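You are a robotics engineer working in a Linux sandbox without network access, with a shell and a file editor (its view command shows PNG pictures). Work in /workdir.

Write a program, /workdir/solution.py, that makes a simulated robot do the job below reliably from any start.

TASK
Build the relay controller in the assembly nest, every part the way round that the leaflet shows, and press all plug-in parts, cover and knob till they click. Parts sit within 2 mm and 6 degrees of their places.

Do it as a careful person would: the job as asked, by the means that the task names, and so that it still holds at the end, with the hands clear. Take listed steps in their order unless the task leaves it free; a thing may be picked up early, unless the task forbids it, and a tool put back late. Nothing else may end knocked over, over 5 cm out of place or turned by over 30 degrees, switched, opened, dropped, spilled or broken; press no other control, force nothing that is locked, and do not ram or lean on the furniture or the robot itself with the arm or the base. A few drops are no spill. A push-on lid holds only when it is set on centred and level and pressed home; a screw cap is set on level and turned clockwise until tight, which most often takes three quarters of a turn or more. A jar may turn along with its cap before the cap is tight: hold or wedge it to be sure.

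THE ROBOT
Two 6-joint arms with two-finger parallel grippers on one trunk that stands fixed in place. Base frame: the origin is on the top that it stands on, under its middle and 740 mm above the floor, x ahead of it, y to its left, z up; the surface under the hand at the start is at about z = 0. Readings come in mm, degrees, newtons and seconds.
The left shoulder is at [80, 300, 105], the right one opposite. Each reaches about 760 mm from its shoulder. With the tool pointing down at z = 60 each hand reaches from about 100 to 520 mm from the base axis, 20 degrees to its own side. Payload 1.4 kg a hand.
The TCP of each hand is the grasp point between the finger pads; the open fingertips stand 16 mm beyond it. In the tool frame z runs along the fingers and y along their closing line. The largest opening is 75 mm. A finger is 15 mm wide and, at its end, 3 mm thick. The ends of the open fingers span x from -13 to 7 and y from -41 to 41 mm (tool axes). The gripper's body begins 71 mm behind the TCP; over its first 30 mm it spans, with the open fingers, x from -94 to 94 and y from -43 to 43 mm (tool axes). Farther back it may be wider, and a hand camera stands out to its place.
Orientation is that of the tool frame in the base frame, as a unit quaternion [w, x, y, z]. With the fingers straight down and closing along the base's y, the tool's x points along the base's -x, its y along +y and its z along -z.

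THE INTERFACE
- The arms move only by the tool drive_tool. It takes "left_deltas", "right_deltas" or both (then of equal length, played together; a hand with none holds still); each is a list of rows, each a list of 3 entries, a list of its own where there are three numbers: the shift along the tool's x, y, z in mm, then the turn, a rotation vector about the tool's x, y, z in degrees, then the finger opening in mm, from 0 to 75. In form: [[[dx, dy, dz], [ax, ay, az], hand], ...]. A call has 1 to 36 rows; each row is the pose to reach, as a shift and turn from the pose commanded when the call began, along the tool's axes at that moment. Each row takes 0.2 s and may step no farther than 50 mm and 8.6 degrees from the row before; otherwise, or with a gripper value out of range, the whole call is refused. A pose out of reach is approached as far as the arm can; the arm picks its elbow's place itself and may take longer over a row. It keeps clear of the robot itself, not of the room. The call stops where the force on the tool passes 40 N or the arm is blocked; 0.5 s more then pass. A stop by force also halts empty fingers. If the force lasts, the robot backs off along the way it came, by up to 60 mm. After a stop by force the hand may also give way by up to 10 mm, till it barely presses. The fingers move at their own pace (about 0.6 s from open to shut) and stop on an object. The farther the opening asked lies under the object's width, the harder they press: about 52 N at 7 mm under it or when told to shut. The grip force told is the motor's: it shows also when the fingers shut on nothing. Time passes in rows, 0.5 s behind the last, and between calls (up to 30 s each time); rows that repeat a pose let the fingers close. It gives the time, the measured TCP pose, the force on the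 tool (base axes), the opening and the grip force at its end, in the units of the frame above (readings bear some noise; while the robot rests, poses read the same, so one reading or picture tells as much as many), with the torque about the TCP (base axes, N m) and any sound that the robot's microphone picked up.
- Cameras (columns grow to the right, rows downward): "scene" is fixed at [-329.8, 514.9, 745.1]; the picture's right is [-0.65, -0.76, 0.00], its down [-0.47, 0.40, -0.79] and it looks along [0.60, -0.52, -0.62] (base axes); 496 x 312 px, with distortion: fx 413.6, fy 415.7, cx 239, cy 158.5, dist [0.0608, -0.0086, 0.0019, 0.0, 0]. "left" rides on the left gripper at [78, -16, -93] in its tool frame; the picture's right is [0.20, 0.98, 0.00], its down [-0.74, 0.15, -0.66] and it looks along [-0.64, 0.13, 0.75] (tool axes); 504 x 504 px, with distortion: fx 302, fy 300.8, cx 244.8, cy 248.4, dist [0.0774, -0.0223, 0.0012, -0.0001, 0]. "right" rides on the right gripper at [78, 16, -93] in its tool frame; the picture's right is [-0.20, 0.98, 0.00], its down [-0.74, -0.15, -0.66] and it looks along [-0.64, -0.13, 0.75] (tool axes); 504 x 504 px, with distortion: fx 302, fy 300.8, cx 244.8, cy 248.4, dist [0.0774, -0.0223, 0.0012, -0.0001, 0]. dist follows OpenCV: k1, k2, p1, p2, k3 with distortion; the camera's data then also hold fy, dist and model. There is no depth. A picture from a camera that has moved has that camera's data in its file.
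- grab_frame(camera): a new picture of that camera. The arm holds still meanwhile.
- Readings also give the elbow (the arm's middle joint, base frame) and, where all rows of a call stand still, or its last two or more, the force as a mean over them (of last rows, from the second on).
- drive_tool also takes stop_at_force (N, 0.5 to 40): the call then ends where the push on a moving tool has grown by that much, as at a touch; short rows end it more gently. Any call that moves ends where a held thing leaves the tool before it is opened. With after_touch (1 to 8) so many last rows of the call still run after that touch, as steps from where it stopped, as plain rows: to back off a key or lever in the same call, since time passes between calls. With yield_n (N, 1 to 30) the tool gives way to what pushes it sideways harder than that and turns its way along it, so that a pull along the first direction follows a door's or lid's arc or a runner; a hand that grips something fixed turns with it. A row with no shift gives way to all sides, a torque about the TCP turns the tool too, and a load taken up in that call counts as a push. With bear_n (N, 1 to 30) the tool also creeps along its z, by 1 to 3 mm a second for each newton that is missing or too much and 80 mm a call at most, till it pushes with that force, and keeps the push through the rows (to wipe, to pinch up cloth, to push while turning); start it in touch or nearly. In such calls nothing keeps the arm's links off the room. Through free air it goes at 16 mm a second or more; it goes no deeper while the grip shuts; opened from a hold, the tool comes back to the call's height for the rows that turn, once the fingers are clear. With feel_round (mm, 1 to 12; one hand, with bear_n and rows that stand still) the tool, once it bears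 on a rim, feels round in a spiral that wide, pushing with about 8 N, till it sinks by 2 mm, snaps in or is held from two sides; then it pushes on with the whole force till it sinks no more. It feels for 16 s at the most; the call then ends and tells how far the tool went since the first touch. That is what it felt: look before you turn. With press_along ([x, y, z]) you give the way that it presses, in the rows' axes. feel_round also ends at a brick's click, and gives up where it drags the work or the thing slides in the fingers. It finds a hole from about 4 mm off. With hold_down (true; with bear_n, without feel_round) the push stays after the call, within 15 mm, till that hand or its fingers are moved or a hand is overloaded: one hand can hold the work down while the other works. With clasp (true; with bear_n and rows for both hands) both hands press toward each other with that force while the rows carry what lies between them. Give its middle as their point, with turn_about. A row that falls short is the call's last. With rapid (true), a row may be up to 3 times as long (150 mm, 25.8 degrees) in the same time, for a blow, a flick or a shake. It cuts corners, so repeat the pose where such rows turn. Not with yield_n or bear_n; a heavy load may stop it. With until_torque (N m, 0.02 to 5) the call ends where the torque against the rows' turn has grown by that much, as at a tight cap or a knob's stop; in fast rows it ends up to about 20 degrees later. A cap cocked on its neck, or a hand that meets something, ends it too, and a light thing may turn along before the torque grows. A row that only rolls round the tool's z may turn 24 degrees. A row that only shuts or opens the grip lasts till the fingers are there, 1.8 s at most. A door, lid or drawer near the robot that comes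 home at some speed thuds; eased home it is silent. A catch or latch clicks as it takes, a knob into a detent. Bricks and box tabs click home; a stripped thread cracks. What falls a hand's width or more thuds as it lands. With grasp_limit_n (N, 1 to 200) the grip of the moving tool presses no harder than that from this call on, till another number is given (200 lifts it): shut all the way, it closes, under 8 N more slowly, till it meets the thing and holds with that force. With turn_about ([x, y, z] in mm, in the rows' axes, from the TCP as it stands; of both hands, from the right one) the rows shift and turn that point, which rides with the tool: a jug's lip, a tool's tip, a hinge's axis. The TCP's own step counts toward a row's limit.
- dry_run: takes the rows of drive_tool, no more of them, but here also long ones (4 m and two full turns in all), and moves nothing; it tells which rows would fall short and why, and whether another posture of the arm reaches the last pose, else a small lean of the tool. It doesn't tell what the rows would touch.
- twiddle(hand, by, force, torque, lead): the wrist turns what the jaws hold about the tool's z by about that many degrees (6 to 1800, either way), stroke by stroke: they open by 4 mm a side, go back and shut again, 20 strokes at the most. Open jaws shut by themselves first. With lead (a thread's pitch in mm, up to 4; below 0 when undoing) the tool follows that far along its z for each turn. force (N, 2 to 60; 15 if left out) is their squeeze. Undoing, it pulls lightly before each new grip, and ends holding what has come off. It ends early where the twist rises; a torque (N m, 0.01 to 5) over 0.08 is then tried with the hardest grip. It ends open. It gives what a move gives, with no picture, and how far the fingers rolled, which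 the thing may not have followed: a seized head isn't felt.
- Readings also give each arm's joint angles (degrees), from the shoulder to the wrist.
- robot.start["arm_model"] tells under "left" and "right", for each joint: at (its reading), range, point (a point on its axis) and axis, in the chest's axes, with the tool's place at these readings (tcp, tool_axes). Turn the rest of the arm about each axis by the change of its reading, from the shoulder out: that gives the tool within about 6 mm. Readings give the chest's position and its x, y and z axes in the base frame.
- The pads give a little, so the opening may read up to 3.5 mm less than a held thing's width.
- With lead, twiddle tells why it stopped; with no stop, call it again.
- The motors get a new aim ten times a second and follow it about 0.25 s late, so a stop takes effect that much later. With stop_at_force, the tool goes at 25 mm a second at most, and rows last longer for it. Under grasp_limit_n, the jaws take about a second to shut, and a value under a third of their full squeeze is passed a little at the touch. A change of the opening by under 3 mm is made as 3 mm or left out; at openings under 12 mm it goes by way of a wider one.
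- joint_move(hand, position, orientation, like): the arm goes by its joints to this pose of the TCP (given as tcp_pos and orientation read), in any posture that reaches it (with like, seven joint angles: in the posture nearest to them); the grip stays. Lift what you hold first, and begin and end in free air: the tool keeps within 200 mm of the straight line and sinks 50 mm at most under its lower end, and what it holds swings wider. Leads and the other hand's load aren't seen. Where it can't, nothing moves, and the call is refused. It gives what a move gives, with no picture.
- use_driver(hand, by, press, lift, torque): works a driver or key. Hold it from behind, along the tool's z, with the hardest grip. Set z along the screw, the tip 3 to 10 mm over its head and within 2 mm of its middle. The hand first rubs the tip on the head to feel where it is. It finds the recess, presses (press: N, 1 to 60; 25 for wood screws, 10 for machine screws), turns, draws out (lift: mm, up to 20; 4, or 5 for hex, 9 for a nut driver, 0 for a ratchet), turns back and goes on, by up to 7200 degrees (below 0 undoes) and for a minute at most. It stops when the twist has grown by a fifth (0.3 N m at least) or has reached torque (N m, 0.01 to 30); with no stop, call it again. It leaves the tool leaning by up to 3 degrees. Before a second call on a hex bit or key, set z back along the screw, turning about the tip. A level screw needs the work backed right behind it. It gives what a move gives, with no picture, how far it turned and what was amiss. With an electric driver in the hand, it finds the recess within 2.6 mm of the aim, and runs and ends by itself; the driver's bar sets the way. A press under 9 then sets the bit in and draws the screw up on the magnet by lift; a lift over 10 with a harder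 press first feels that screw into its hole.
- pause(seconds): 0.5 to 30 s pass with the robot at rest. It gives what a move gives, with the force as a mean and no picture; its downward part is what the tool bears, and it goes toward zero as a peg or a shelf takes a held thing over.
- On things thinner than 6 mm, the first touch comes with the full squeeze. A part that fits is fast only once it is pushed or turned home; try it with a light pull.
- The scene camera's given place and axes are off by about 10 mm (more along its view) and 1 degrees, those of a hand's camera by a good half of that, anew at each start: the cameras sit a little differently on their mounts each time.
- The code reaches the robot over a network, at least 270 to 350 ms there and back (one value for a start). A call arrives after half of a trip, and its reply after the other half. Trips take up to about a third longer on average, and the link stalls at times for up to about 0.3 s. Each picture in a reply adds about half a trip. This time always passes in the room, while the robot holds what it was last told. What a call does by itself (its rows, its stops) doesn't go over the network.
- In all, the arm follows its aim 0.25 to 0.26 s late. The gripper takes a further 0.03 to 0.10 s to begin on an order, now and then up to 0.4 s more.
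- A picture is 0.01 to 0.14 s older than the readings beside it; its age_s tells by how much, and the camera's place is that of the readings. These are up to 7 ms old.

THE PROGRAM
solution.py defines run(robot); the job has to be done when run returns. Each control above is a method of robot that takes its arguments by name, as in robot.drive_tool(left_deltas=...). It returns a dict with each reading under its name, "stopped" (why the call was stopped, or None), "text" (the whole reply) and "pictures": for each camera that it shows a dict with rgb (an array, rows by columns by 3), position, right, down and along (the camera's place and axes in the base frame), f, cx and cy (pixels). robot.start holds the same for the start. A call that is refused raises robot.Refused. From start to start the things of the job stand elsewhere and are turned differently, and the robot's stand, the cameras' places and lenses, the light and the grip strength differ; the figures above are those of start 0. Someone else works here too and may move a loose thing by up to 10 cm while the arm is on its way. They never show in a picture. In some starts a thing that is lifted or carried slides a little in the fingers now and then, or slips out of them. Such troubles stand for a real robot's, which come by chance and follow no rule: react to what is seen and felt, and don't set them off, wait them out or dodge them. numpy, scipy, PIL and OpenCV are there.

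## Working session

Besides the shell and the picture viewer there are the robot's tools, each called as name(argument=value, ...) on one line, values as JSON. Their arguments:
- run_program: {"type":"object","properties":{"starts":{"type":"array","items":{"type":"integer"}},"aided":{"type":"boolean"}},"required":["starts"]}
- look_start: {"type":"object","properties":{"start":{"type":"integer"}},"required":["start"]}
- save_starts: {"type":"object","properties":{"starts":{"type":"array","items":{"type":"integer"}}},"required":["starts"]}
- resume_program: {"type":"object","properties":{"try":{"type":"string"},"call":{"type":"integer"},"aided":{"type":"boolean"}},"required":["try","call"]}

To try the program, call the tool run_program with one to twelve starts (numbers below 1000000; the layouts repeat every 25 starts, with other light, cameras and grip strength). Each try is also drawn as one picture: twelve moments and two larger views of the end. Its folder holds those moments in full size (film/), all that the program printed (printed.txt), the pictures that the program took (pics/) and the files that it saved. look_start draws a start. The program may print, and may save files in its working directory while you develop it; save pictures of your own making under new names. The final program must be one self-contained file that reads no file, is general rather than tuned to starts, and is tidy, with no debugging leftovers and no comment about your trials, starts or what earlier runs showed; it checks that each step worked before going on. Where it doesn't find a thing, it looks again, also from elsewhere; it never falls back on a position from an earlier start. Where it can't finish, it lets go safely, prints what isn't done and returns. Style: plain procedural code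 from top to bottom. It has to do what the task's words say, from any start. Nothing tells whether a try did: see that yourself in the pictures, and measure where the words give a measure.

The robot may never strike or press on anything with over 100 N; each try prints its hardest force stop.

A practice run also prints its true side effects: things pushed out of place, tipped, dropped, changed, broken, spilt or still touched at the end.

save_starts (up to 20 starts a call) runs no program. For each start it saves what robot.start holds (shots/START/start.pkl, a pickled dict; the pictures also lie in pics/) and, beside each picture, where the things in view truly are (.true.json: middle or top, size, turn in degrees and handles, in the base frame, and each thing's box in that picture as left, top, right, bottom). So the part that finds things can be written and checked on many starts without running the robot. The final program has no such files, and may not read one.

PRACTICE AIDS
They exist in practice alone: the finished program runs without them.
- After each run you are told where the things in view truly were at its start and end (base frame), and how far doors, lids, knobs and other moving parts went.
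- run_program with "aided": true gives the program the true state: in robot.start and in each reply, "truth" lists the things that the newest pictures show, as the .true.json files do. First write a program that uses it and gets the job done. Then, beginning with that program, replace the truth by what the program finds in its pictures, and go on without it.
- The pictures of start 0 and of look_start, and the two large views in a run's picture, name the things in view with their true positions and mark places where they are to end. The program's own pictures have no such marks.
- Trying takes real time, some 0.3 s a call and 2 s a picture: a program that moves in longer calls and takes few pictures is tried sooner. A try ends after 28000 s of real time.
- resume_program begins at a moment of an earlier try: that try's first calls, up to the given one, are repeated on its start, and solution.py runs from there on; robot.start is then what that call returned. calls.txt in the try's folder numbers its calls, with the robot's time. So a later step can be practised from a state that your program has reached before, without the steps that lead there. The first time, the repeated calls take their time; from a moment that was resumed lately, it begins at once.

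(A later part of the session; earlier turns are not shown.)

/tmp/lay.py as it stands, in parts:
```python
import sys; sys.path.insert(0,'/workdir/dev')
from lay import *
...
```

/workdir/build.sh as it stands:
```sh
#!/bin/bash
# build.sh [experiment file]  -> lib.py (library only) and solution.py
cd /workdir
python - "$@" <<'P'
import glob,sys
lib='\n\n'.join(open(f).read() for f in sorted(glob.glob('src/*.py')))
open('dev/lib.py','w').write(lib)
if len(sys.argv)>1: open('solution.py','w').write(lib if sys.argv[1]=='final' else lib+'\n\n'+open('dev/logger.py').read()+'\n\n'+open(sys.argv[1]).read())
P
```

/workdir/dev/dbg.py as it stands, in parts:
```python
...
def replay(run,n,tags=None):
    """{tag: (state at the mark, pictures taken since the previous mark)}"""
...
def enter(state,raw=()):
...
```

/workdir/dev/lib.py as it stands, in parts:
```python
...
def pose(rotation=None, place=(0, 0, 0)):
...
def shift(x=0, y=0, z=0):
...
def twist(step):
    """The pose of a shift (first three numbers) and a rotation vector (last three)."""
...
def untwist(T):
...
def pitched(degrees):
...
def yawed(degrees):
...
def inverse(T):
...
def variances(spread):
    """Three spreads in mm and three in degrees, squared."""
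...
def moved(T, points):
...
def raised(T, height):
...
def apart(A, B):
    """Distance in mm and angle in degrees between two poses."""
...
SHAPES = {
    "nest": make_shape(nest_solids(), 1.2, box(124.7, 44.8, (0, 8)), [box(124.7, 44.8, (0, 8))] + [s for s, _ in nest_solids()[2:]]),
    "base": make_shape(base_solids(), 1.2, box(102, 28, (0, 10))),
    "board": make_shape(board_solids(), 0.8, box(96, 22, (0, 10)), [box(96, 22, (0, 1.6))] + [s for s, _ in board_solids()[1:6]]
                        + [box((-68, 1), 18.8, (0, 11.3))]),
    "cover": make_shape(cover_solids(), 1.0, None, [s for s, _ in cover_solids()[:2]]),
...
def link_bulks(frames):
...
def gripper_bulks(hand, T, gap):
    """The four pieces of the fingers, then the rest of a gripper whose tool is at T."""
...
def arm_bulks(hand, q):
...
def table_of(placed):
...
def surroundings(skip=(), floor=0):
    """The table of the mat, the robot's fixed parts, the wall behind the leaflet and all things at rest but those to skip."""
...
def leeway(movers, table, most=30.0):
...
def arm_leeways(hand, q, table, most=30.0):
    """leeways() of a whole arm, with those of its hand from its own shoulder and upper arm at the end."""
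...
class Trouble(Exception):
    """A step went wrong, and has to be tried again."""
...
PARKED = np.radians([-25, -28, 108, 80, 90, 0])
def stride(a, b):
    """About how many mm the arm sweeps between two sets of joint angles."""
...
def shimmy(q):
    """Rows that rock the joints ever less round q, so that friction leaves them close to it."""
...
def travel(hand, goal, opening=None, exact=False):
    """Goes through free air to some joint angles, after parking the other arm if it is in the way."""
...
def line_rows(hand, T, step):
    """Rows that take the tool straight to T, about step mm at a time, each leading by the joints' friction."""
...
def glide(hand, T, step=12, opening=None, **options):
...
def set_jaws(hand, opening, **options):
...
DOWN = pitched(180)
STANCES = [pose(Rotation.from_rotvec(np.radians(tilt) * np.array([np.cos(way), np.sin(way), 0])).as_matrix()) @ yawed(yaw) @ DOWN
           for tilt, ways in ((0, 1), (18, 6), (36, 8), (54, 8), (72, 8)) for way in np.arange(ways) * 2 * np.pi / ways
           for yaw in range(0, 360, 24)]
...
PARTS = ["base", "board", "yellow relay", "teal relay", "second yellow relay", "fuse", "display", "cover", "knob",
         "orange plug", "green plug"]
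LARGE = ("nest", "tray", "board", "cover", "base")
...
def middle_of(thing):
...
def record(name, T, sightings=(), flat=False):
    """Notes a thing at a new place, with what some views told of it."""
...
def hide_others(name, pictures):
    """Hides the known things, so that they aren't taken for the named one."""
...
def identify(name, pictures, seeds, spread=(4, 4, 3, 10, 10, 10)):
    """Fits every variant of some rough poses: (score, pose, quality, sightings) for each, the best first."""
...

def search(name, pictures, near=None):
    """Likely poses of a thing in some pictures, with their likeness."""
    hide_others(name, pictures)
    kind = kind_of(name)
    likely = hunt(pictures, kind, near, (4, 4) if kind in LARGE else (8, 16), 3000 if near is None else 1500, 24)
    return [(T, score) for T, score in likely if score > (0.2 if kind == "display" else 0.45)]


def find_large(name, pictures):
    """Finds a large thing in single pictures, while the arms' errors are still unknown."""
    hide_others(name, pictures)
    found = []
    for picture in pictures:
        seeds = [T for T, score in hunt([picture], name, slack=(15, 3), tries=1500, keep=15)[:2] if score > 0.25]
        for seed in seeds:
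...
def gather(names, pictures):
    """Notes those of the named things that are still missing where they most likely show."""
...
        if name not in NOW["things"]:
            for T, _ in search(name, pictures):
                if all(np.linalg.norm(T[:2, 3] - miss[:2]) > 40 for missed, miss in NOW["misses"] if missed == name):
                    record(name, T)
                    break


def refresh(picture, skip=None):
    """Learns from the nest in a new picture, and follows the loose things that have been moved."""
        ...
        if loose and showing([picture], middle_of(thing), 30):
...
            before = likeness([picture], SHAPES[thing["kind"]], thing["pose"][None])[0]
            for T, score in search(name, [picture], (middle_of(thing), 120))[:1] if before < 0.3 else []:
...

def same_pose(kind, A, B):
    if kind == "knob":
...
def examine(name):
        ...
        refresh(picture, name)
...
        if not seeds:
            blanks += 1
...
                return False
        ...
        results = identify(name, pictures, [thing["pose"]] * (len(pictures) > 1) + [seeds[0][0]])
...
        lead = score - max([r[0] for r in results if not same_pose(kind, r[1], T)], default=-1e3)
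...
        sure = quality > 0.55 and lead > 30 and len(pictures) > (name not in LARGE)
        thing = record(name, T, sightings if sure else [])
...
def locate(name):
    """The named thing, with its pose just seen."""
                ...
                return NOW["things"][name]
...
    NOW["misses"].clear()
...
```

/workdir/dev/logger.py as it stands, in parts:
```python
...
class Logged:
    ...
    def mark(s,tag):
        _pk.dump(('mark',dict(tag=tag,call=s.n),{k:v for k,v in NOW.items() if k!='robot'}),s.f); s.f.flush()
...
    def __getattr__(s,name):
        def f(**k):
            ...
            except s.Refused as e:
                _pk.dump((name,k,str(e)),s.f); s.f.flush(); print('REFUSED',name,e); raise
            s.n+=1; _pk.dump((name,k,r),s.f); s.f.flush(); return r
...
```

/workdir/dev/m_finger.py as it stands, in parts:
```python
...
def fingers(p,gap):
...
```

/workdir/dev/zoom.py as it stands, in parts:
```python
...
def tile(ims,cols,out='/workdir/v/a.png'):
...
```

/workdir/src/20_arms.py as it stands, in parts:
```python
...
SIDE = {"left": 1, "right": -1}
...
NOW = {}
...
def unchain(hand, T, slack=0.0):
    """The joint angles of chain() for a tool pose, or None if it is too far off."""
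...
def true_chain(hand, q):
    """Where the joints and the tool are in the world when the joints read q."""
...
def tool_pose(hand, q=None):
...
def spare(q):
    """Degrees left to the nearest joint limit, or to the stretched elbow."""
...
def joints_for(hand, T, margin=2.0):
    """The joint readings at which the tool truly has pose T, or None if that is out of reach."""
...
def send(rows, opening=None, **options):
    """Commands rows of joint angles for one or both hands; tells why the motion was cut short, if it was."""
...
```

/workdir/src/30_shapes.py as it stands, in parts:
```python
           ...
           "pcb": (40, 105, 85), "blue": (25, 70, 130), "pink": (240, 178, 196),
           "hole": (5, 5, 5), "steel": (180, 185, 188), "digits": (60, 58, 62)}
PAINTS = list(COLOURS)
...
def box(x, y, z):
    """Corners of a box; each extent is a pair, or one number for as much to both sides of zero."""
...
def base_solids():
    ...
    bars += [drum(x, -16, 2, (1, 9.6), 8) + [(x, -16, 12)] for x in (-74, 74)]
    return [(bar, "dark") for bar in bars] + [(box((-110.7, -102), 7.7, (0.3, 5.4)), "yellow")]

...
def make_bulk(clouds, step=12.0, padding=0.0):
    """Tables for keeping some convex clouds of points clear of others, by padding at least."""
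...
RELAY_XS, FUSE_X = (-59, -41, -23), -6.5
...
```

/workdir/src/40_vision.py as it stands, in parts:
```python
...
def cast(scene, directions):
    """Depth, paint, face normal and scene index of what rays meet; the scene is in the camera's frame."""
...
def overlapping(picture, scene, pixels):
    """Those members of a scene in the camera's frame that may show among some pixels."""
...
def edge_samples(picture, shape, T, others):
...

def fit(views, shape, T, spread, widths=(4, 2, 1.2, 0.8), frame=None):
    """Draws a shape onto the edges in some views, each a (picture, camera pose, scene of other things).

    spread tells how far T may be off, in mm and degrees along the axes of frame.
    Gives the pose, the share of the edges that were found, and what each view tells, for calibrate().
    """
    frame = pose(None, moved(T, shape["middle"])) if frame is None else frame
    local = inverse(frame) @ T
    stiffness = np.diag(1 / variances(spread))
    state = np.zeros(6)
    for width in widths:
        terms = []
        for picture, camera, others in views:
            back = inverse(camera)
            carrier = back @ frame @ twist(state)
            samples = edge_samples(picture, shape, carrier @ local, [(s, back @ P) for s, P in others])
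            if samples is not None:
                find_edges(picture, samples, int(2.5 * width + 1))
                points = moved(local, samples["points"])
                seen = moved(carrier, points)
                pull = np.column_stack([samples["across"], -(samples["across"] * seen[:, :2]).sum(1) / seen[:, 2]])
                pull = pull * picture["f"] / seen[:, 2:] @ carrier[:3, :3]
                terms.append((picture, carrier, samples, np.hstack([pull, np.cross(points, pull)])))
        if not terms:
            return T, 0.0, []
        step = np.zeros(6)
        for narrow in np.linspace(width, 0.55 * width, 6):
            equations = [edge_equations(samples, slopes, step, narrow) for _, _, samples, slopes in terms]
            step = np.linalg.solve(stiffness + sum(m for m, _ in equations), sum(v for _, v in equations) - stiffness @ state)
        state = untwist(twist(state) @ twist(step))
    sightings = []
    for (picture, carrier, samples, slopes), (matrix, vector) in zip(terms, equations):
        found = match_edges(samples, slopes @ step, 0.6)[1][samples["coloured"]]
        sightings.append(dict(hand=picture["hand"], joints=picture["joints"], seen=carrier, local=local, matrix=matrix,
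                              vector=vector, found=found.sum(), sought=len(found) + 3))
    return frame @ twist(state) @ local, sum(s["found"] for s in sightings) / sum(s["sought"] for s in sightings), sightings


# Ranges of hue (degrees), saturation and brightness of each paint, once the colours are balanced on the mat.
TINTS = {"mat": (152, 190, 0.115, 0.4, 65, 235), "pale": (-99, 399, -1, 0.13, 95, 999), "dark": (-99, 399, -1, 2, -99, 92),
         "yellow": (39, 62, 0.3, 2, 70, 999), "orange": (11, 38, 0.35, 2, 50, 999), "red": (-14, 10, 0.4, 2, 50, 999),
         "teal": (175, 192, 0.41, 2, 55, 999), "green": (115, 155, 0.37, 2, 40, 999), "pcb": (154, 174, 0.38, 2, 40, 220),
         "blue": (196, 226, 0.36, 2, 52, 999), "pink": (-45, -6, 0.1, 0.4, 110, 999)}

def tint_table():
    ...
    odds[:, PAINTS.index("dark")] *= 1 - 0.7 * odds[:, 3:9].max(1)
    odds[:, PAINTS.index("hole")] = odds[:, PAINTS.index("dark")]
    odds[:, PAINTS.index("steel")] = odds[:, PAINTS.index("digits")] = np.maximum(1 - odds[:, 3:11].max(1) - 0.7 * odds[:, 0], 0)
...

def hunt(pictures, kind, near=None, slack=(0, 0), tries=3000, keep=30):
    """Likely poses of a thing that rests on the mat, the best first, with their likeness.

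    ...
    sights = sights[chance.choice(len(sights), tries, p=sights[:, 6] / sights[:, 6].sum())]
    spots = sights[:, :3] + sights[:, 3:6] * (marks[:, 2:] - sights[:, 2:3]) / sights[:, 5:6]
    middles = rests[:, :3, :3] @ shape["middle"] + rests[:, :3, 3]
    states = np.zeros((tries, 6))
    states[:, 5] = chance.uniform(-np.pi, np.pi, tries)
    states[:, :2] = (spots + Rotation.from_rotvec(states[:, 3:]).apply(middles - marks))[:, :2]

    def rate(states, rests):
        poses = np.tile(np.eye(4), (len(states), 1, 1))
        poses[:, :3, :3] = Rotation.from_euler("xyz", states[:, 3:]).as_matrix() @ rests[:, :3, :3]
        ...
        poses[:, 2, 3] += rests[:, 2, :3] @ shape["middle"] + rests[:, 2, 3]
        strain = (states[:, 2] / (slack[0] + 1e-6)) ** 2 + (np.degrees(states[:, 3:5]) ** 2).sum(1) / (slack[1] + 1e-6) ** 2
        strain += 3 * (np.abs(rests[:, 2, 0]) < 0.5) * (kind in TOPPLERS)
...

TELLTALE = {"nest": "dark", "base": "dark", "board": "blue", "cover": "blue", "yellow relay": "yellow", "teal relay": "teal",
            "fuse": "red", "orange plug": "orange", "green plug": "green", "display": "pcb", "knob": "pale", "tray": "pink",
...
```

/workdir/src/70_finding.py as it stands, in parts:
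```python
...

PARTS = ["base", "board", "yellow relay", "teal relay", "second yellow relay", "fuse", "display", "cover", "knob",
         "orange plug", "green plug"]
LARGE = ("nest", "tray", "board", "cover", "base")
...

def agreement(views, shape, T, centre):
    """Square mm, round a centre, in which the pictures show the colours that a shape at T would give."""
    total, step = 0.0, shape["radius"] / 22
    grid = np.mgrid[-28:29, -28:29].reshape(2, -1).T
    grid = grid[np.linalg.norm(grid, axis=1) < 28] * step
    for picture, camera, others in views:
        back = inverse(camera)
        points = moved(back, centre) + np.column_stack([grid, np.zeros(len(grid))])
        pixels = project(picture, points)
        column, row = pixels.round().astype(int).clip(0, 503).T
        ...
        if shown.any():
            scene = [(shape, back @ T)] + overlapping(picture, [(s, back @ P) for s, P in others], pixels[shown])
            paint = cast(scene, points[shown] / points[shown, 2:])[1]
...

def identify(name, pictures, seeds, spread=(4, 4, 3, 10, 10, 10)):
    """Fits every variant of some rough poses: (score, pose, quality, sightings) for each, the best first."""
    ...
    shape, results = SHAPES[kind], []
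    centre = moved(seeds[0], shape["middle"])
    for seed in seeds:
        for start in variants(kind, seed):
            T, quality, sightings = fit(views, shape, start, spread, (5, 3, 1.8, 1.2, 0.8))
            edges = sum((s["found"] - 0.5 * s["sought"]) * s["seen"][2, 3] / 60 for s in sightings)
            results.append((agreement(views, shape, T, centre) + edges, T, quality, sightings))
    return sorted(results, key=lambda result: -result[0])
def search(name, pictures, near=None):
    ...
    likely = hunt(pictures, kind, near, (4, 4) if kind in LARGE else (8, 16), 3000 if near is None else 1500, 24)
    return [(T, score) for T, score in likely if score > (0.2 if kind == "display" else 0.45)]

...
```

View /workdir/v/a.png

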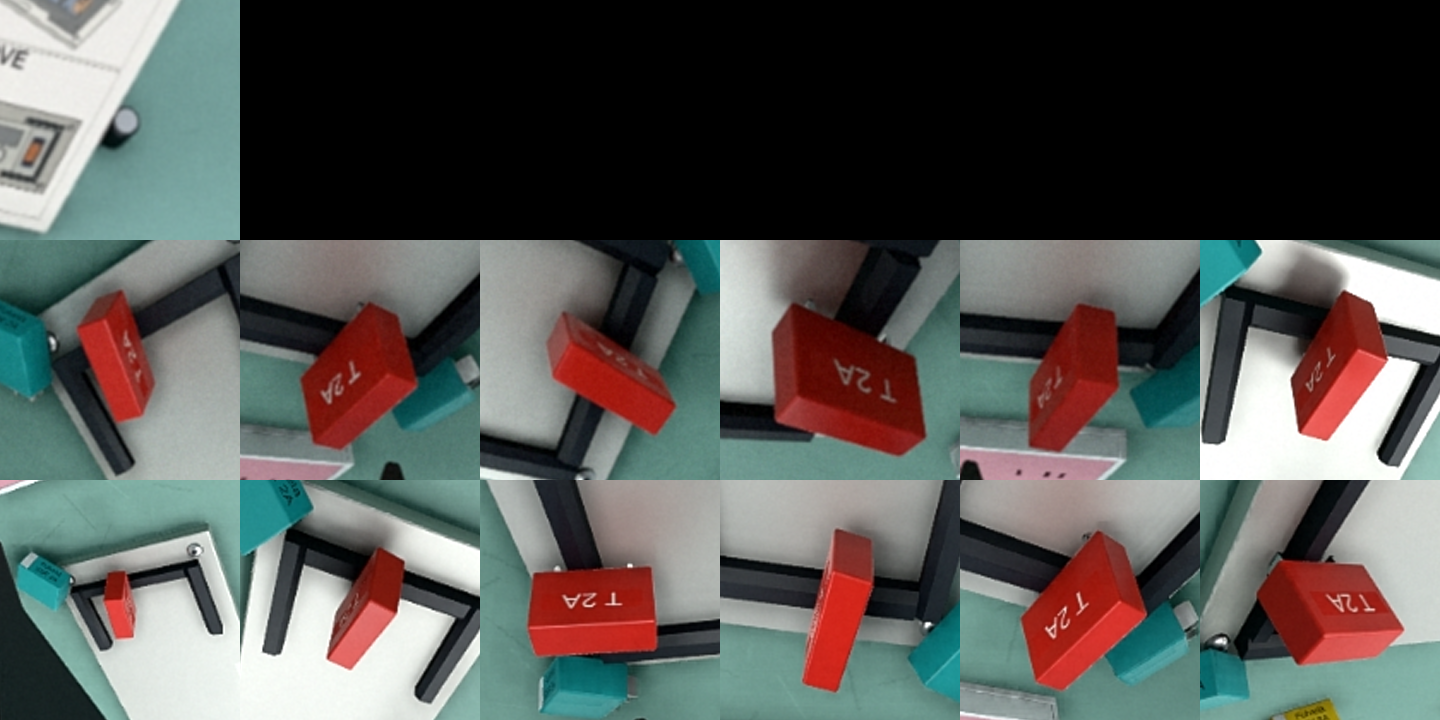

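```bash
cd /workdir && python - <<'P'
s=open('src/40_vision.py').read()
a=s.index('def fit(views'); b=s.index('# Ranges of hue')
s=s[:a]+'''def fit(views, shape, T, spread, widths=(4, 2, 1.2, 0.8), frame=None):
    """Draws a shape onto the edges in some views, each a (picture, camera pose, scene of other things).

    spread tells how far T may be off, in mm and degrees along the axes of frame; each of several views may be
    off a little by itself. Gives the pose, the share of the edges that were found, and what each view tells.
    """
    frame = pose(None, moved(T, shape["middle"])) if frame is None else frame
    local = inverse(frame) @ T
    stiffness, play = np.diag(1 / variances(spread)), np.diag(variances([1, 1, 1, 0.3, 0.3, 0.3])) * (len(views) > 1)
    state, offsets = np.zeros(6), np.zeros((len(views), 6))
    for width in widths:
        terms = []
        for k, (picture, camera, others) in enumerate(views):
            back = inverse(camera)
            carrier = back @ frame @ twist(state) @ twist(offsets[k])
            samples = edge_samples(picture, shape, carrier @ local, [(s, back @ P) for s, P in others])
            if samples is not None:
                find_edges(picture, samples, int(2.5 * width + 1))
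                points = moved(local, samples["points"])
                seen = moved(carrier, points)
                pull = np.column_stack([samples["across"], -(samples["across"] * seen[:, :2]).sum(1) / seen[:, 2]])
                pull = pull * picture["f"] / seen[:, 2:] @ carrier[:3, :3]
                terms.append(dict(picture=picture, view=k, seen=carrier, samples=samples, step=np.zeros(6), before=offsets[k].copy(),
                                  slopes=np.hstack([pull, np.cross(points, pull)])))
        if not terms:
            return T, 0.0, []
        for narrow in np.linspace(width, 0.55 * width, 5):
            for term in terms:
                term["matrix"], term["vector"] = edge_equations(term["samples"], term["slopes"], term["step"], narrow)
                soften = np.linalg.inv(np.eye(6) + term["matrix"] @ play)
                term["firm"], term["pull"] = soften @ term["matrix"], soften @ (term["vector"] + term["matrix"] @ term["before"])
            step = np.linalg.solve(stiffness + sum(t["firm"] for t in terms), sum(t["pull"] for t in terms) - stiffness @ state)
            for term in terms:
                offsets[term["view"]] = play @ (term["pull"] - term["firm"] @ step)
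                term["step"] = step + offsets[term["view"]] - term["before"]
        state = untwist(twist(state) @ twist(step))
    sightings = []
    for term in terms:
        found = match_edges(term["samples"], term["slopes"] @ term["step"], 0.6)[1][term["samples"]["coloured"]]
        sightings.append(dict({key: term[key] for key in ("view", "seen", "matrix", "vector")}, local=local, found=found.sum(),
                              sought=len(found) + 3, hand=term["picture"]["hand"], joints=term["picture"]["joints"]))
    return frame @ twist(state) @ local, sum(s["found"] for s in sightings) / sum(s["sought"] for s in sightings), sightings


'''+s[b:]
s=s.replace('''def hunt(pictures,''','''def support(spots, kind):
    """The height of what a thing would lie on at some spots: the nest, the tray or the mat."""
    heights = np.zeros(len(spots))
    for thing in [NOW["things"][name] for name in ("nest", "tray") if name in NOW["things"] and name != kind]:
        inside = (SHAPES[thing["kind"]]["half"] - np.abs(moved(inverse(thing["pose"]), spots[:, :3])))[:, :2].min(1)
        heights += np.clip(0.5 + inside / 20, 0, 1) * 2 * SHAPES[thing["kind"]]["half"][2]
    return heights


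def hunt(pictures,''')
s=s.replace('''    spots = sights[:, :3] + sights[:, 3:6] * (marks[:, 2:] - sights[:, 2:3]) / sights[:, 5:6]
    middles = rests[:, :3, :3] @ shape["middle"] + rests[:, :3, 3]
    states = np.zeros((tries, 6))
''','''    states = np.zeros((tries, 6))
    for _ in range(2):
        spots = sights[:, :3] + sights[:, 3:6] * (marks[:, 2:] + states[:, 2:3] - sights[:, 2:3]) / sights[:, 5:6]
        states[:, 2] = support(spots, kind)
    middles = rests[:, :3, :3] @ shape["middle"] + rests[:, :3, 3]
''')
s=s.replace('''strain = (states[:, 2] / (slack[0] + 1e-6)) ** 2 + (np.degrees(states[:, 3:5]) ** 2).sum(1) / (slack[1] + 1e-6) ** 2''','''strain = ((states[:, 2] - support(states, kind)) / slack[0]) ** 2 + (np.degrees(states[:, 3:5]) ** 2).sum(1) / slack[1] ** 2''').replace("slack=(0, 0), tries=3000","slack=(4, 4), tries=3000").replace("rests on the mat, the best first","is at rest, the best first")
open('src/40_vision.py','w').write(s)
s=open('src/70_finding.py').read()
s=s.replace('''scene = [(shape, back @ T)] + overlapping(''','''scene = [(shape, back @ T)] * (T is not None) + overlapping(''') if 0 else s
s=s.replace('''def agreement(views, shape, T, centre):
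    """Square mm, round a centre, in which the pictures show the colours that a shape at T would give."""
    total, step = 0.0, shape["radius"] / 22
    grid = np.mgrid[-28:29, -28:29].reshape(2, -1).T
    grid = grid[np.linalg.norm(grid, axis=1) < 28] * step
''','''def gain(views, shape, T):
    """Square mm of the pictures that a shape at T explains better than what lies behind it, and all that it covers."""
    total, area, step = 0.0, 1e-6, shape["radius"] / 22
    grid = np.mgrid[-25:26, -25:26].reshape(2, -1).T
    grid = grid[np.linalg.norm(grid, axis=1) < 25] * step
''')
s=s.replace('''        points = moved(back, centre) + np.column_stack([grid, np.zeros(len(grid))])
''','''        centre = moved(back @ T, shape["middle"])
        points = centre + grid @ Rotation.align_vectors([centre], [(0, 0, 1)])[0].as_matrix().T[:2]
''')
a=s.index('            scene = [(shape, back @ T)] + overlapping'); b=s.index('def identify')
s=s[:a]+'''            sights, odds = points[shown] / points[shown, 2:], picture["odds"][row[shown], column[shown]] / 255
            depth, paint, _, _ = cast([(shape, back @ T)], sights)
            behind, backdrop, _, _ = cast(overlapping(picture, [(s, back @ P) for s, P in others], pixels[shown]), sights)
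            front = np.flatnonzero(depth < behind)
            total += (odds[front, paint[front]] - odds[front, backdrop[front]]).sum() * step ** 2
            area += len(front) * step ** 2
    return total, area


'''+s[b:]
s=s.replace('''    centre = moved(seeds[0], shape["middle"])
    for seed in seeds:
        for start in variants(kind, seed):
''','''    for k, seed in enumerate(seeds):
        if any(mm < 4 and degrees < 15 for T in seeds[:k] for mm, degrees in (apart(T, V) for V in variants(kind, seed))):
            continue
        for start in variants(kind, seed):
''').replace("agreement(views, shape, T, centre) + edges","gain(views, shape, T)[0] + edges")
s=s.replace("(0.2 if kind == \"display\" else 0.45)","(0.15 if kind == \"display\" else 0.3)")
open('src/70_finding.py','w').write(s)
P
./build.sh; cd dev; cat > /tmp/c.py <<'P'
import sys; sys.path.insert(0,'/workdir/dev')
from dbg import *
from lay import things as truth
for n in map(int,sys.argv[1:]):
    R=replay(12,n); P=enter(*R['survey'])
    for name in ['teal relay','fuse','display','knob','orange plug']:
        NOW['things'].pop(name,None); kind=kind_of(name); sh=SHAPES[kind]
        c=np.array([t['centre'] for k,t in truth(n) if k==kind.split()[0]][-1],float); out=[]; seen=[]
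        for T,s in search(name,P):
            m=moved(T,sh['middle'])
            if any(np.linalg.norm(m-x)<25 for x in seen): continue
            seen.append(m); V=views_of(name,showing(P,m)); T2,q,S=fit(V,sh,T,(4,4,3,10,10,10),(3,1.8,1.2)); g,a=gain(V,sh,T2)
            out.append('d%.0f l%.2f q%.2f g%.2f n%d z%.0f'%(np.linalg.norm(m[:2]-c[:2]),s,q,g/a,len(V),m[2]))
        print(n,name,' | '.join(out[:4]))
P
(python /tmp/c.py 0 8  > /tmp/a.txt 2>&1 &  python /tmp/c.py 9 12 > /tmp/b.txt 2>&1; wait); cat /tmp/a.txt /tmp/b.txt
```

```text
0 teal relay d4 l0.86 q0.50 g0.79 n4 z6
0 fuse d10 l0.77 q0.77 g0.93 n3 z28
0 display d9 l0.47 q0.76 g0.59 n3 z11
0 knob d10 l0.78 q0.79 g0.60 n3 z7 | d156 l0.64 q0.33 g-0.25 n2 z14 | d134 l0.56 q0.41 g-0.45 n3 z11 | d141 l0.54 q0.41 g-0.64 n4 z15
0 orange plug d8 l0.88 q0.76 g0.93 n6 z5
8 teal relay d722 l0.64 q0.17 g-0.09 n3 z11 | d5 l0.62 q0.39 g0.26 n4 z-2
8 fuse d5 l0.92 q0.79 g0.93 n2 z6
8 display d5 l0.45 q0.71 g0.47 n4 z9
8 knob d9 l0.79 q0.83 g0.64 n2 z9 | d205 l0.72 q0.36 g-0.29 n4 z11 | d192 l0.69 q0.48 g-0.23 n3 z12 | d107 l0.68 q0.28 g-0.47 n3 z16
8 orange plug d10 l0.86 q0.70 g0.86 n3 z3
9 teal relay d29 l0.97 q0.62 g0.73 n3 z7
9 fuse d23 l0.91 q0.79 g0.91 n5 z5
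9 display d26 l0.59 q0.36 g0.17 n1 z9 | d460 l0.23 q0.25 g-0.32 n4 z9
9 knob d327 l0.68 q0.33 g-0.44 n3 z17 | d26 l0.65 q0.52 g0.45 n1 z11 | d373 l0.64 q0.20 g-0.51 n4 z14 | d352 l0.63 q0.28 g-0.33 n4 z8
9 orange plug d22 l0.91 q0.61 g0.86 n3 z5
12 teal relay d9 l0.73 q0.52 g0.66 n5 z25
12 fuse d7 l0.88 q0.80 g0.94 n5 z5
12 display d203 l0.32 q0.34 g-0.29 n3 z12 | d2 l0.29 q0.51 g0.27 n2 z10
12 knob d9 l0.84 q0.76 g0.65 n5 z8 | d135 l0.61 q0.08 g-0.50 n4 z16 | d200 l0.60 q0.20 g-0.49 n3 z15 | d160 l0.60 q0.10 g-0.49 n3 z17
12 orange plug d11 l0.92 q0.74 g0.89 n2 z14
```

```bash
cd /workdir && python - <<'P'
s=open('src/70_finding.py').read()
a=s.index('def search(name'); b=s.index('def find_large')
s=s[:a]+'''def search(name, pictures, near=None):
    """The most likely pose of a thing in some pictures, or None."""
    hide_others(name, pictures)
    kind, rated = kind_of(name), [(0.5, None)]
    shape = SHAPES[kind]
    for T, score in hunt(pictures, kind, near, (4, 4) if kind in LARGE else (8, 16), 3000 if near is None else 1500, 24)[:10]:
        middle = moved(T, shape["middle"])
        if score > 0.15 and all(np.linalg.norm(middle[:2] - miss[:2]) > 30 for missed, miss in NOW["misses"] if missed == name):
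            better, area = gain(views_of(name, showing(pictures, middle)), shape, T)
            rated += [(score + better / area + 0.1, T)] * int(better > 0.05 * area)
    return max(rated, key=lambda r: r[0])[1]


'''+s[b:]
a=s.index('    for name in sorted(names, key'); b=s.index('def refresh')
s=s[:a]+'''    for name in sorted(names, key=lambda name: name in ("display", "knob")):
        T = None if name in NOW["things"] else search(name, pictures)
        if T is not None:
            record(name, T)


'''+s[b:]
a=s.index('            hide_others(name, [picture])\n            before'); b=s.index('def same_pose')
s=s[:a]+'''            shape = SHAPES[thing["kind"]]
            better, area = gain(views_of(name, [picture]), shape, thing["pose"])
            T = search(name, [picture], (middle_of(thing), 120)) if better < 0.1 * area and area > 100 else None
            if T is not None and np.linalg.norm(moved(T, shape["middle"]) - middle_of(thing)) > 8:
                record(name, T)


'''+s[b:]
a=s.index('        seeds = search(name, [picture], (middle, 125))'); b=s.index('        score, T, quality, sightings = results[0]')
s=s[:a]+'''        for group in [pictures + [picture], [picture]][:1 + bool(pictures)]:
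            seed = search(name, group, (middle, 125))
            results = identify(name, group, [thing["pose"]] + [seed] * (seed is not None))
            if any(s["view"] == len(group) - 1 and s["found"] > 0.42 * s["sought"] for s in results[0][3]):
                break
        else:
            blanks += 1
            if blanks > 1 + len(pictures):
                return False
            continue
        pictures = group
'''+s[b:]
s=s.replace('''print("  ", name, len(pictures), picture["hand"], "like %.2f q %.2f lead %.0f" % (seeds[0][1], quality, lead), T[:3, 3].round(1), T[2, :3].round(2))''','''say("  ", name, len(pictures), picture["hand"], "q %.2f lead %.0f" % (quality, lead), T[:3, 3].round(1), T[2, :3].round(2))''')
s=s.replace('''            blanks += 1
''','''            say("  ", name, "blank %.2f" % results[0][2])
            blanks += 1
''')
s=s.replace('''NOW["misses"].append((name, NOW["things"].pop(name)["pose"][:3, 3]))''','''NOW["misses"].append((name, middle_of(NOW["things"].pop(name))))''')
s=s.replace("sure = quality > 0.55 and lead > 30","sure = quality > 0.5 and lead > 30")
open('src/70_finding.py','w').write(s)
s=open('build.sh').read()
s=s.replace("open('dev/lib.py','w').write(lib)","""open('dev/lib.py','w').write(lib+'\\n\\ndef say(*a): print(*a)\\n')
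import re
if sys.argv[1:]==['final']: lib=''.join(l for l in lib.splitlines(True) if not re.match(r'\\s*(say|mark)\\(',l))""")
s=s.replace("def say(*a): print(*a)\\n'","def say(*a): print(*a)\\ndef mark(*a): pass\\n'")
open('build.sh','w').write(s)
s=open('dev/logger.py').read()
s=s.replace("print('##',tag,'call',s.n,'t',NOW['reply']['t'],'real',round(_tm.time()-s.t0),'cpu',round(_tm.process_time()),flush=True)","say('##',tag,'real',round(_tm.time()-s.t0),'cpu',round(_tm.process_time()))").replace("print('REFUSED',name,e)","say('REFUSED',name,e)")
s+='''_dbg=open('dbg.txt','w')
def say(*a): print('%4d %5.0f'%(NOW['robot'].n,NOW['reply']['t']),*a,file=_dbg,flush=True)
def mark(tag): NOW['robot'].mark(tag)
'''
open('dev/logger.py','w').write(s)
P
./build.sh; cd dev; python - <<'P'
from dbg import *
R=replay(12,0); st,_=R['survey']; P=enter(st,R['base'][1][:4]); th=NOW['things'].get('base'); print(th and th['pose'],list(NOW['things']))
P=enter(*R['survey']); c=np.array([156,89,5.]); P=showing(P,c)
NOW['things'].pop('base',0); hide_others('base',P)
for p in P:
    H=hunt([p],'base',slack=(15,3),tries=1500,keep=15)[:3]; print([(round(s,2),T[:3,3].round().tolist(),round(identify('base',[p],[T],(10,10,15,3,3,4))[0][2],2)) for T,s in H])
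tile([np.where(p['hidden'][...,None],p['rgb']//2+(100,0,0),p['rgb']).astype(np.uint8) for p in P[:3]],3)
P
```

```text
[[  0.69  -0.72  -0.   155.84]
 [  0.72   0.69   0.    87.89]
 [  0.    -0.     1.     0.02]
 [  0.     0.     0.     1.  ]] ['nest', 'tray', 'board', 'cover', 'base', 'leaflet', 'bin', 'yellow relay', 'teal relay', 'second yellow relay', 'fuse', 'orange plug', 'green plug', 'display', 'knob']
[(np.float64(0.13), [498.0, 590.0, -1.0], np.float64(0.43)), (np.float64(0.11), [526.0, 596.0, 6.0], np.float64(0.71)), (np.float64(0.1), [158.0, 85.0, -4.0], np.float64(0.82))]
[(np.float64(0.21), [147.0, 81.0, -7.0], np.float64(0.82)), (np.float64(0.17), [148.0, 87.0, 6.0], np.float64(0.75)), (np.float64(0.13), [195.0, 142.0, 7.0], np.float64(0.49))]
[(np.float64(0.28), [154.0, 97.0, -11.0], np.float64(0.87)), (np.float64(0.21), [152.0, 83.0, 7.0], np.float64(0.87)), (np.float64(0.14), [126.0, 68.0, -10.0], np.float64(0.69))]
```

View /workdir/v/a.png

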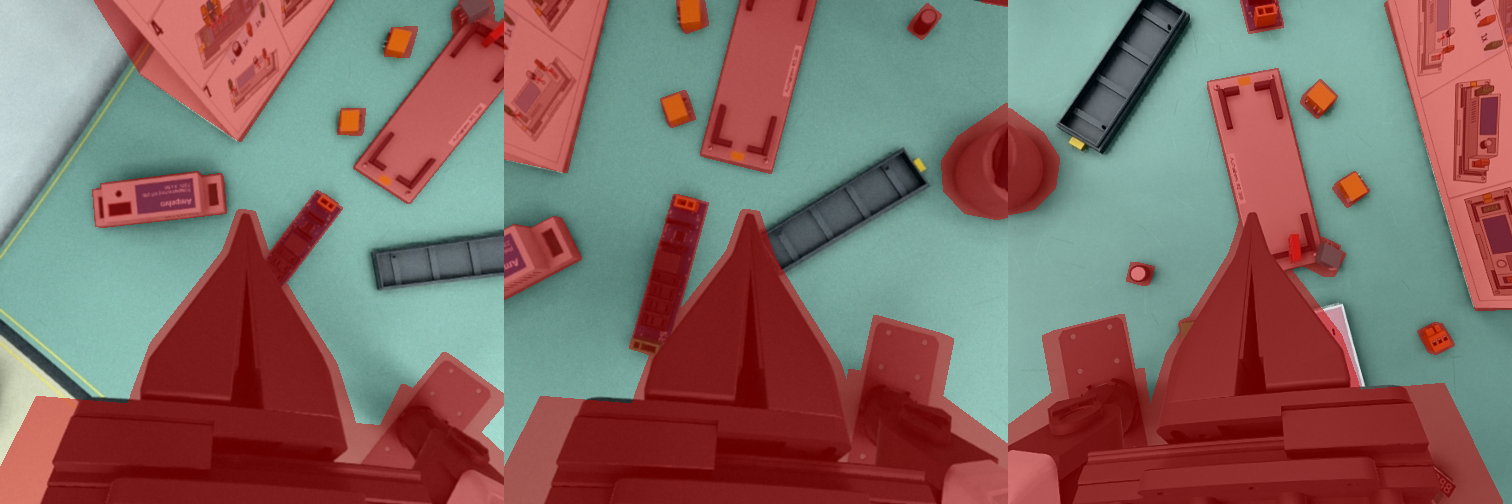

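```bash
cd /workdir && python - <<'P'
s=open('src/30_shapes.py').read()
s=s.replace('"digits": (60, 58, 62)}','"digits": (60, 58, 62), "grey": (70, 78, 88)}').replace('return [(bar, "dark") for bar in bars]','return [(bar, "grey") for bar in bars]')
open('src/30_shapes.py','w').write(s)
s=open('src/40_vision.py').read()
s=s.replace('"pink": (-45, -6, 0.1, 0.4, 110, 999)}','"pink": (-45, -6, 0.1, 0.4, 110, 999), "grey": (190, 270, -1, 0.4, -99, 160)}')
s=s.replace('''    odds[:, PAINTS.index("hole")] =''','''    odds[:, PAINTS.index("grey")] = odds[:, [PAINTS.index("grey"), PAINTS.index("dark")]].max(1)
    odds[:, PAINTS.index("hole")] =''').replace('"base": "dark", "board"','"base": "grey", "board"')
open('src/40_vision.py','w').write(s)
P
cat > src/80_planning.py <<'P'
# ---------------------------------------------------------------- planning grasps
# A grasp is a dict: the tool's pose in the thing's frame, the width between the jaws, and a cost.

def pinches(aims, closing, width, angles, cost=0):
    """Grasps that put the pads on some points, close along x (0) or y (1) and lean by some angles from the top."""
    return [dict(tool=shift(*aim) @ yawed(90 - 90 * closing) @ pitched(angle) @ yawed(flip) @ DOWN @ shift(z=-11), width=width,
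                 cost=cost + 0.3 * np.hypot(*aim[:2])) for aim in aims for angle in angles for flip in (0, 180)]


def toppler_grasps(kind):
    half, top = SHAPES[kind]["half"], SHAPES[kind]["corners"][-1, 2]
    return [grasp for closing in (1, 0) for z, angles, cost in [(top - 4.5, range(-36, 37, 12), 0), (top - 11, range(0, 360, 15), 0),
                                                                (0.7 * top - 10.6, range(0, 360, 15), 5)]
            for grasp in pinches([(0, 0, z)], closing, 2 * half[closing], angles, cost + 25 * (1 - closing))]


LEANS = range(-60, 61, 10)
GRASPS = {kind: toppler_grasps(kind) for kind in TOPPLERS}
GRASPS.update(
    base=pinches([(x, 0, 7.5) for x in (0, -35, 35, -70, 70, -93, 93)], 1, 56, LEANS),
    board=pinches([(14.4, 0, 18)], 1, 27.4, LEANS) + pinches([(-88, 0, 11)], 1, 32, LEANS) + pinches([(88, 0, 11)], 1, 25, LEANS),
    cover=pinches([(x, 0, z) for x, z in ((0, 25), (-35, 25), (35, 25), (-64, 29), (64, 29), (-94, 8), (94, 8))], 1, 56, LEANS),
    display=pinches([(0, 0, 9.5)], 1, 44, LEANS) + pinches([(0, 0, 9.5), (0, -14, 9.5), (0, 14, 11)], 0, 40, LEANS, 10),
    knob=[dict(grasp, tool=yawed(yaw) @ grasp["tool"]) for yaw in range(0, 180, 20) for grasp in pinches([(0, 0, 10)], 1, 20, LEANS)])
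HOVER = 32


def lean_of(T):
    """Degrees by which the tool leans from straight down."""
    return np.degrees(np.arccos(np.clip(-T[2, 2], -1, 1)))


def strain(hand, T, gap, table, ways):
    """How awkward it is for the tool to be at T and at some poses on its way there; None where it can't be."""
    if lean_of(T) > 66:
        return None
    postures = [joints_for(hand, P, 3) for P in [T] + ways]
    if any(q is None for q in postures):
        return None
    room = min(leeway(gripper_bulks(hand, P, gap), table, 4) for P in [T] + ways)
    frames = true_chain(hand, postures[0])
    if room < 0.9 or leeway(link_bulks(frames)[2:], table) < 5 or leeway(gripper_bulks(hand, T, gap), table_of(link_bulks(frames)[:2])) < 8:
        return None
    return 0.6 * lean_of(T) + 2 * max(0, 15 - min(map(spare, postures))) + 3 * (4 - room)


def ways_to_take(thing, T, hands=tuple(SIDE)):
    """The ways in which a thing at T can be taken, the best first: grasps with their hand and opening."""
    table, own = surroundings([thing]), table_of([(SHAPES[thing["kind"]]["bulk"], np.eye(4))])
    ways = []
    for grasp, hand in itertools.product(GRASPS[thing["kind"]], hands):
        tool = T @ grasp["tool"]
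        if lean_of(tool) > 66 or joints_for(hand, tool @ shift(z=-2), 2) is None:
            continue
        for back, extra in [(0, 13), (2, 13), (0, 7), (2, 7), (3.5, 10)]:
            local = grasp["tool"] @ shift(z=-back)
            if leeway(gripper_bulks(hand, T @ local, grasp["width"] + extra)[:4], table, 2) > 0.9:
                cost = strain(hand, T @ local, grasp["width"] + extra, table, [T @ local @ shift(z=-HOVER), raised(T @ local, 25)])
                if cost is not None and leeway(gripper_bulks(hand, local, grasp["width"] + 2), own) > 0.2:
                    ways.append(dict(grasp, tool=local, hand=hand, opening=grasp["width"] + extra,
                                     cost=grasp["cost"] + cost + 2 * back + 13 - extra))
                break
    return sorted(ways, key=lambda way: way["cost"])


def placing_strain(thing, way, T, height):
    """The strain of lowering a thing that is held in some way to T, from some height, and of letting go of it there."""
    tool = T @ way["tool"]
    return strain(way["hand"], tool, way["width"] + 6, surroundings([thing]), [raised(tool, height), tool @ shift(z=-20)])


MEETING_PLACES = [(290, 0, 190), (240, 0, 220), (300, 70, 170), (300, -70, 170), (340, 0, 240)]


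def meeting(thing, giving, taking):
    """Where a thing can pass from one hand to the other, or None."""
    giver, taker = giving["hand"], taking["hand"]
    for back in (0, 12, HOVER):
        if leeway(gripper_bulks(taker, taking["tool"] @ shift(z=-back), taking["width"] + 10),
                  table_of(gripper_bulks(giver, giving["tool"], giving["width"])), 5) < 2:
            return None
    options = []
    for place, stance in itertools.product(MEETING_PLACES, STANCES):
        T = pose(stance[:3, :3] @ taking["tool"][:3, :3].T, place)
        if lean_of(T @ giving["tool"]) < 105:
            postures = [unchain(giver, T @ giving["tool"]), unchain(taker, T @ taking["tool"])]
            if all(q is not None and spare(q) > 6 for q in postures):
                options.append((-min(25, *map(spare, postures)) + 0.01 * stride(postures[0], PARKED), len(options), T))
    table = surroundings([thing], 20)
    for _, _, T in sorted(options)[:25]:
        postures = [(way["hand"], joints_for(way["hand"], T @ way["tool"] @ shift(z=-back), 4))
                    for way in (giving, taking) for back in (0, HOVER + 5)]
        if all(q is not None and arm_leeways(hand, q, table).min() > 20 for hand, q in postures):
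            links = [link_bulks(true_chain(hand, q)) for hand, q in postures[::2]]
            if min(leeway(links[k], table_of(arm_bulks(*postures[2 - 2 * k]))) for k in (0, 1)) > 25:
                return T
    return None


def plan_carry(thing, T, seat, height):
    """How to get a thing from T into its seat: the way to take it, and where and how to pass it on if that is needed."""
    ways = ways_to_take(thing, T)
    direct = [(way["cost"] + cost, k) for k, way in enumerate(ways) for cost in [placing_strain(thing, way, seat, height)]
              if cost is not None and lean_of(seat @ way["tool"]) < 41 and np.hypot(*moved(way["tool"], np.array([0, 0, 11]))[:2]) < 40]
    if direct:
        return ways[min(direct)[1]], None, None
    if thing["kind"] not in TOPPLERS:
        return None
    takers = [dict(grasp, hand=hand, opening=grasp["width"] + 10) for grasp in GRASPS[thing["kind"]][:14] for hand in SIDE]
    takers = [dict(way, cost=way["cost"] + cost) for way in takers for cost in [placing_strain(thing, way, seat, height)] if cost is not None]
    pairs = [(giving, taking) for giving in ways for taking in takers if giving["hand"] != taking["hand"]]
    for giving, taking in sorted(pairs, key=lambda pair: pair[0]["cost"] + 2 * pair[1]["cost"]):
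        place = meeting(thing, giving, taking) if giving["cost"] < 75 else None
        if place is not None:
            return giving, place, taking
    return None


def plan_move(thing, seat=None, height=0):
    """A way to take a thing and a free place to lay it: one from which it can go to its seat, if possible."""
    shape, chance, nest = SHAPES[thing["kind"]], NOW["chance"], NOW["things"]["nest"]["pose"]
    table = np.vstack([surroundings([thing], -100), table_of([(KEEP_FREE, nest)])])
    places = []
    for x, y, yaw in chance.uniform((110, -480, 0), (620, 480, 360), (700, 3)):
        T = shift(x, y) @ yawed(yaw) @ shift(*-moved(thing["rest"], shape["middle"])[:2]) @ thing["rest"]
        room = leeway([(shape["bulk"], T)], table, 45)
        if room > 14:
            places.append((abs(x - 300) + abs(y) - 5 * room, len(places), T))
    ways, fallback, tested = ways_to_take(thing, thing["pose"]), None, 0
    for _, _, T in sorted(places):
        for way in ways[:12]:
            if placing_strain(thing, way, T, 25) is not None:
                fallback, tested = fallback or (way, T), tested + 1
                if seat is None or plan_carry(thing, T, seat, height):
                    return way, T
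                break
        if tested > 12:
            break
    return fallback


KEEP_FREE = make_bulk([box(135, 55, (0, 50))], 500)
P
cat > src/85_handling.py <<'P'
# ---------------------------------------------------------------- handling

def follow_hands():
    for hand, thing in NOW["held"].items():
        thing["pose"] = tool_pose(hand) @ thing["grip"]


def sight(thing, picture, spread=(2.5, 2.5, 1.5, 1, 1, 2)):
    """A thing's pose as one picture shows it, and the share of its edges that were found."""
    follow_hands()
    T, quality, _ = fit(views_of(thing["name"], [picture]), SHAPES[thing["kind"]], thing["pose"], spread, (7, 4, 2.5, 1.4, 0.8))
    return T, quality


def sight_held(hand, picture, spread=(2, 0.6, 2, 1.5, 3, 1.5)):
    """Learns from the hand's own picture how a thing sits between its fingers."""
    thing, tool = NOW["held"][hand], tool_pose(hand, picture["joints"])
    follow_hands()
    T, quality, _ = fit(views_of(thing["name"], [picture]), SHAPES[thing["kind"]], tool @ thing["grip"], spread,
                        (7, 4, 2.5, 1.4, 0.8), tool @ shift(z=10))
    say("   held q %.2f" % quality, np.round(untwist(inverse(tool @ shift(z=10)) @ T @ inverse(thing["grip"]) @ shift(z=10)) * [1, 1, 1, 57, 57, 57], 1))
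    if quality > 0.4:
        thing["grip"] = inverse(tool) @ T
    follow_hands()
    return quality


def reach(hand, T, opening=None):
    """Goes through free air to a tool pose, and settles there."""
    q = joints_for(hand, T, 0)
    if q is None:
        raise Trouble(f"the {hand} arm can't reach that far")
    if stride(q, NOW["joints"][hand]) > 40:
        travel(hand, q, opening, exact=True)
    else:
        send({hand: line_rows(hand, T, 12)[:-1] + shimmy(q)}, opening)


def close_on(thing, way):
    """Brings the open fingers round a thing, by sight, and closes them."""
    hand, T = way["hand"], thing["pose"]
    in_air = "grip" in thing
    for _ in range(3):
        reach(hand, T @ way["tool"] @ shift(z=-HOVER), way["opening"])
        T, quality = sight(thing, snap(hand), (4, 4, 4, 2, 2, 2) if in_air else (2.5, 2.5, 1, 1, 1, 2))
        off = untwist(inverse(tool_pose(hand) @ shift(z=HOVER)) @ T @ way["tool"])
        say("   hover q %.2f" % quality, np.round(off * [1, 1, 1, 57, 57, 57], 1))
        if quality < 0.4:
            raise Trouble(f"the {thing['name']} isn't where it was")
        if np.linalg.norm(off[:2]) < 3.5:
            break
    stopped = glide(hand, T @ way["tool"], 9)
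    off = untwist(inverse(T @ way["tool"]) @ tool_pose(hand))
    set_jaws(hand, 0, grasp_limit_n=40)
    say("   closed", stopped, np.round(off * [1, 1, 1, 57, 57, 57], 1), NOW["gap"][hand], way["width"])
    if stopped or not -4.5 < NOW["gap"][hand] - way["width"] < 2.5:
        set_jaws(hand, way["opening"])
        glide(hand, tool_pose(hand) @ shift(z=-HOVER))
        raise Trouble(f"the fingers missed the {thing['name']}")
    return shift(-off[0], 0, -off[2]) @ inverse(way["tool"])


def take(thing, way):
    """Picks a thing up; gives the thing as it is held."""
    hand = way["hand"]
    grip = close_on(thing, way)
    thing = NOW["held"][hand] = record(thing["name"], thing["pose"])
    thing.update(grip=grip, width=way["width"])
    glide(hand, raised(tool_pose(hand), 25))
    sight_held(hand, snap(hand))
    return thing


def pass_on(thing, giver, place, taking):
    reach(giver, place @ inverse(thing["grip"]))
    follow_hands()
    grip = close_on(thing, taking)
    set_jaws(giver, thing["width"] + 12)
    thing.update(grip=grip, width=taking["width"])
    NOW["held"] = {taking["hand"]: thing}
    glide(giver, tool_pose(giver) @ shift(z=-HOVER))
    sight_held(taking["hand"], snap(taking["hand"]))


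def let_go(hand, T):
    """Opens the fingers and draws them back; the thing is thought to stay at T."""
    thing = NOW["held"].pop(hand)
    set_jaws(hand, thing["width"] + 7)
    glide(hand, tool_pose(hand) @ shift(z=-20))
    return record(thing["name"], T)


def lay_down(hand, T):
    tool = T @ inverse(NOW["held"][hand]["grip"])
    reach(hand, raised(tool, 25))
    glide(hand, raised(tool, -1), 6)
    let_go(hand, T)


def line_up(hand, anchor, seat, height):
    """Brings the held thing, by sight, to some height above its seat, which is given in an anchor's frame.

    Gives the pose at which the tool will be when the thing is seated.
    """
    thing, T = NOW["held"][hand], anchor["pose"]
    for _ in range(5):
        reach(hand, raised(T @ seat, height) @ inverse(thing["grip"]))
        picture = snap(hand)
        sight_held(hand, picture, (1, 0.5, 1, 1, 1.5, 1))
        T, quality = sight(anchor, picture, (2.5, 2.5, 1.5, 0.5, 0.5, 0.7))
        off = untwist(inverse(raised(T @ seat, height)) @ thing["pose"])
        say("   line up q %.2f" % quality, np.round(off * [1, 1, 1, 57, 57, 57], 1))
        if np.linalg.norm(off[:2]) < 0.6 and np.abs(off[3:]).max() < 0.015:
            break
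    return T @ seat @ inverse(thing["grip"])
P
cat > src/90_job.py <<'P'
# ---------------------------------------------------------------- the job

# For each part: what it sits on, its seat in that thing's frame, and the height above the seat at which to line it up.
SEATS = {"base": ("nest", shift(z=8), 12), "board": ("base", shift(z=5.2), 13),
         "yellow relay": ("board", shift(RELAY_XS[0], 0, 2.1), 12), "teal relay": ("board", shift(RELAY_XS[1], 0, 2.1), 12),
         "second yellow relay": ("board", shift(RELAY_XS[2], 0, 2.1), 12), "fuse": ("board", shift(FUSE_X, 0, 2.3), 12),
         "display": ("board", shift(48, 0, 14), 12), "cover": ("base", shift(z=8), 50), "knob": ("display", shift(0, -12, 28), 12),
         "orange plug": ("board", shift(88, 0, 9.8), 12), "green plug": ("board", shift(-88, 0, 9.8) @ yawed(180), 12)}


def fetch(name):
    """Gets a part into a hand that can build it in, laying it elsewhere first if need be; tells which hand."""
    below, seat, height = SEATS[name]
    for _ in range(4):
        thing = locate(name)
        plan = plan_carry(thing, thing["pose"], NOW["things"][below]["pose"] @ seat, height)
        if plan:
            way, place, taking = plan
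            say("carry", name, way["hand"], "cost %.0f" % way["cost"], "handover" if taking else "direct")
            mark("plan " + name)
            thing = take(thing, way)
            if taking:
                pass_on(thing, way["hand"], place, taking)
            return (taking or way)["hand"]
        move = plan_move(thing, NOW["things"][below]["pose"] @ seat, height)
        if move is None:
            raise Trouble(f"the {name} can't be taken")
        say("move", name, move[0]["hand"], "cost %.0f" % move[0]["cost"], move[1][:3, 3])
        take(thing, move[0])
        lay_down(move[0]["hand"], move[1])
    raise Trouble(f"the {name} can't be brought to its seat")
P
./build.sh; cd dev; cat > /tmp/c.py <<'P'
import sys; sys.path.insert(0,'/workdir/dev')
from dbg import *
for n in (8,12):
    R=replay(12,n); enter(R['green plug'][0])
    for name in PARTS:
        th=NOW['things'][name]; below,seat,h=SEATS[name]; S=NOW['things'][below]['pose']@seat; t=time.time()
        p=plan_carry(th,th['pose'],S,h); out='none'
        if p: out=(p[0]['hand'],round(p[0]['cost']),round(lean_of(th['pose']@p[0]['tool'])),p[2] and (round(p[2]['cost']),round(lean_of(p[2]['tool'])),p[1][:3,3]))
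        else:
            m=plan_move(th,S,h); out=m and ('move',m[0]['hand'],round(m[0]['cost']),m[1][:3,3],plan_carry(th,m[1],S,h) is not None)
        print(n,name,out,'%.1f'%(time.time()-t)); record(name,S)['built']=True
P
python /tmp/c.py
```

```text
8 base ('left', 5, 0, None) 0.3
8 board ('left', 16, 20, None) 0.0
8 yellow relay None 0.1
8 teal relay ('right', 43, 29, (3, 0, array([340.,   0., 240.]))) 0.1
8 second yellow relay ('right', 40, 30, (3, 0, array([340.,   0., 240.]))) 0.1
8 fuse None 0.1
8 display ('left', 0, 0, None) 0.2
8 cover ('move', 'left', 73, array([495.91, 122.61,   0.  ]), True) 0.7
8 knob ('left', 9, 10, None) 0.3
8 orange plug ('right', 40, 30, (0, 0, array([300., -70., 170.]))) 0.2
8 green plug ('right', 17, 0, (0, 0, array([340.,   0., 240.]))) 0.2
12 base ('left', 5, 0, None) 0.3
12 board ('left', 4, 0, None) 0.1
12 yellow relay ('right', 31, 23, (0, 0, array([240.,   0., 220.]))) 0.1
12 teal relay None 0.1
12 second yellow relay ('right', 13, 0, (3, 0, array([340.,   0., 240.]))) 0.2
12 fuse ('right', 32, 15, (14, 24, array([300., -70., 170.]))) 0.1
12 display ('left', 0, 0, None) 0.1
12 cover ('move', 'left', 24, array([130.92, -43.52,   0.  ]), True) 0.7
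12 knob ('left', 7, 10, None) 0.2
12 orange plug ('move', 'left', 20, array([420.58, -29.28,   6.4 ]), True) 0.4
12 green plug None 0.1
```

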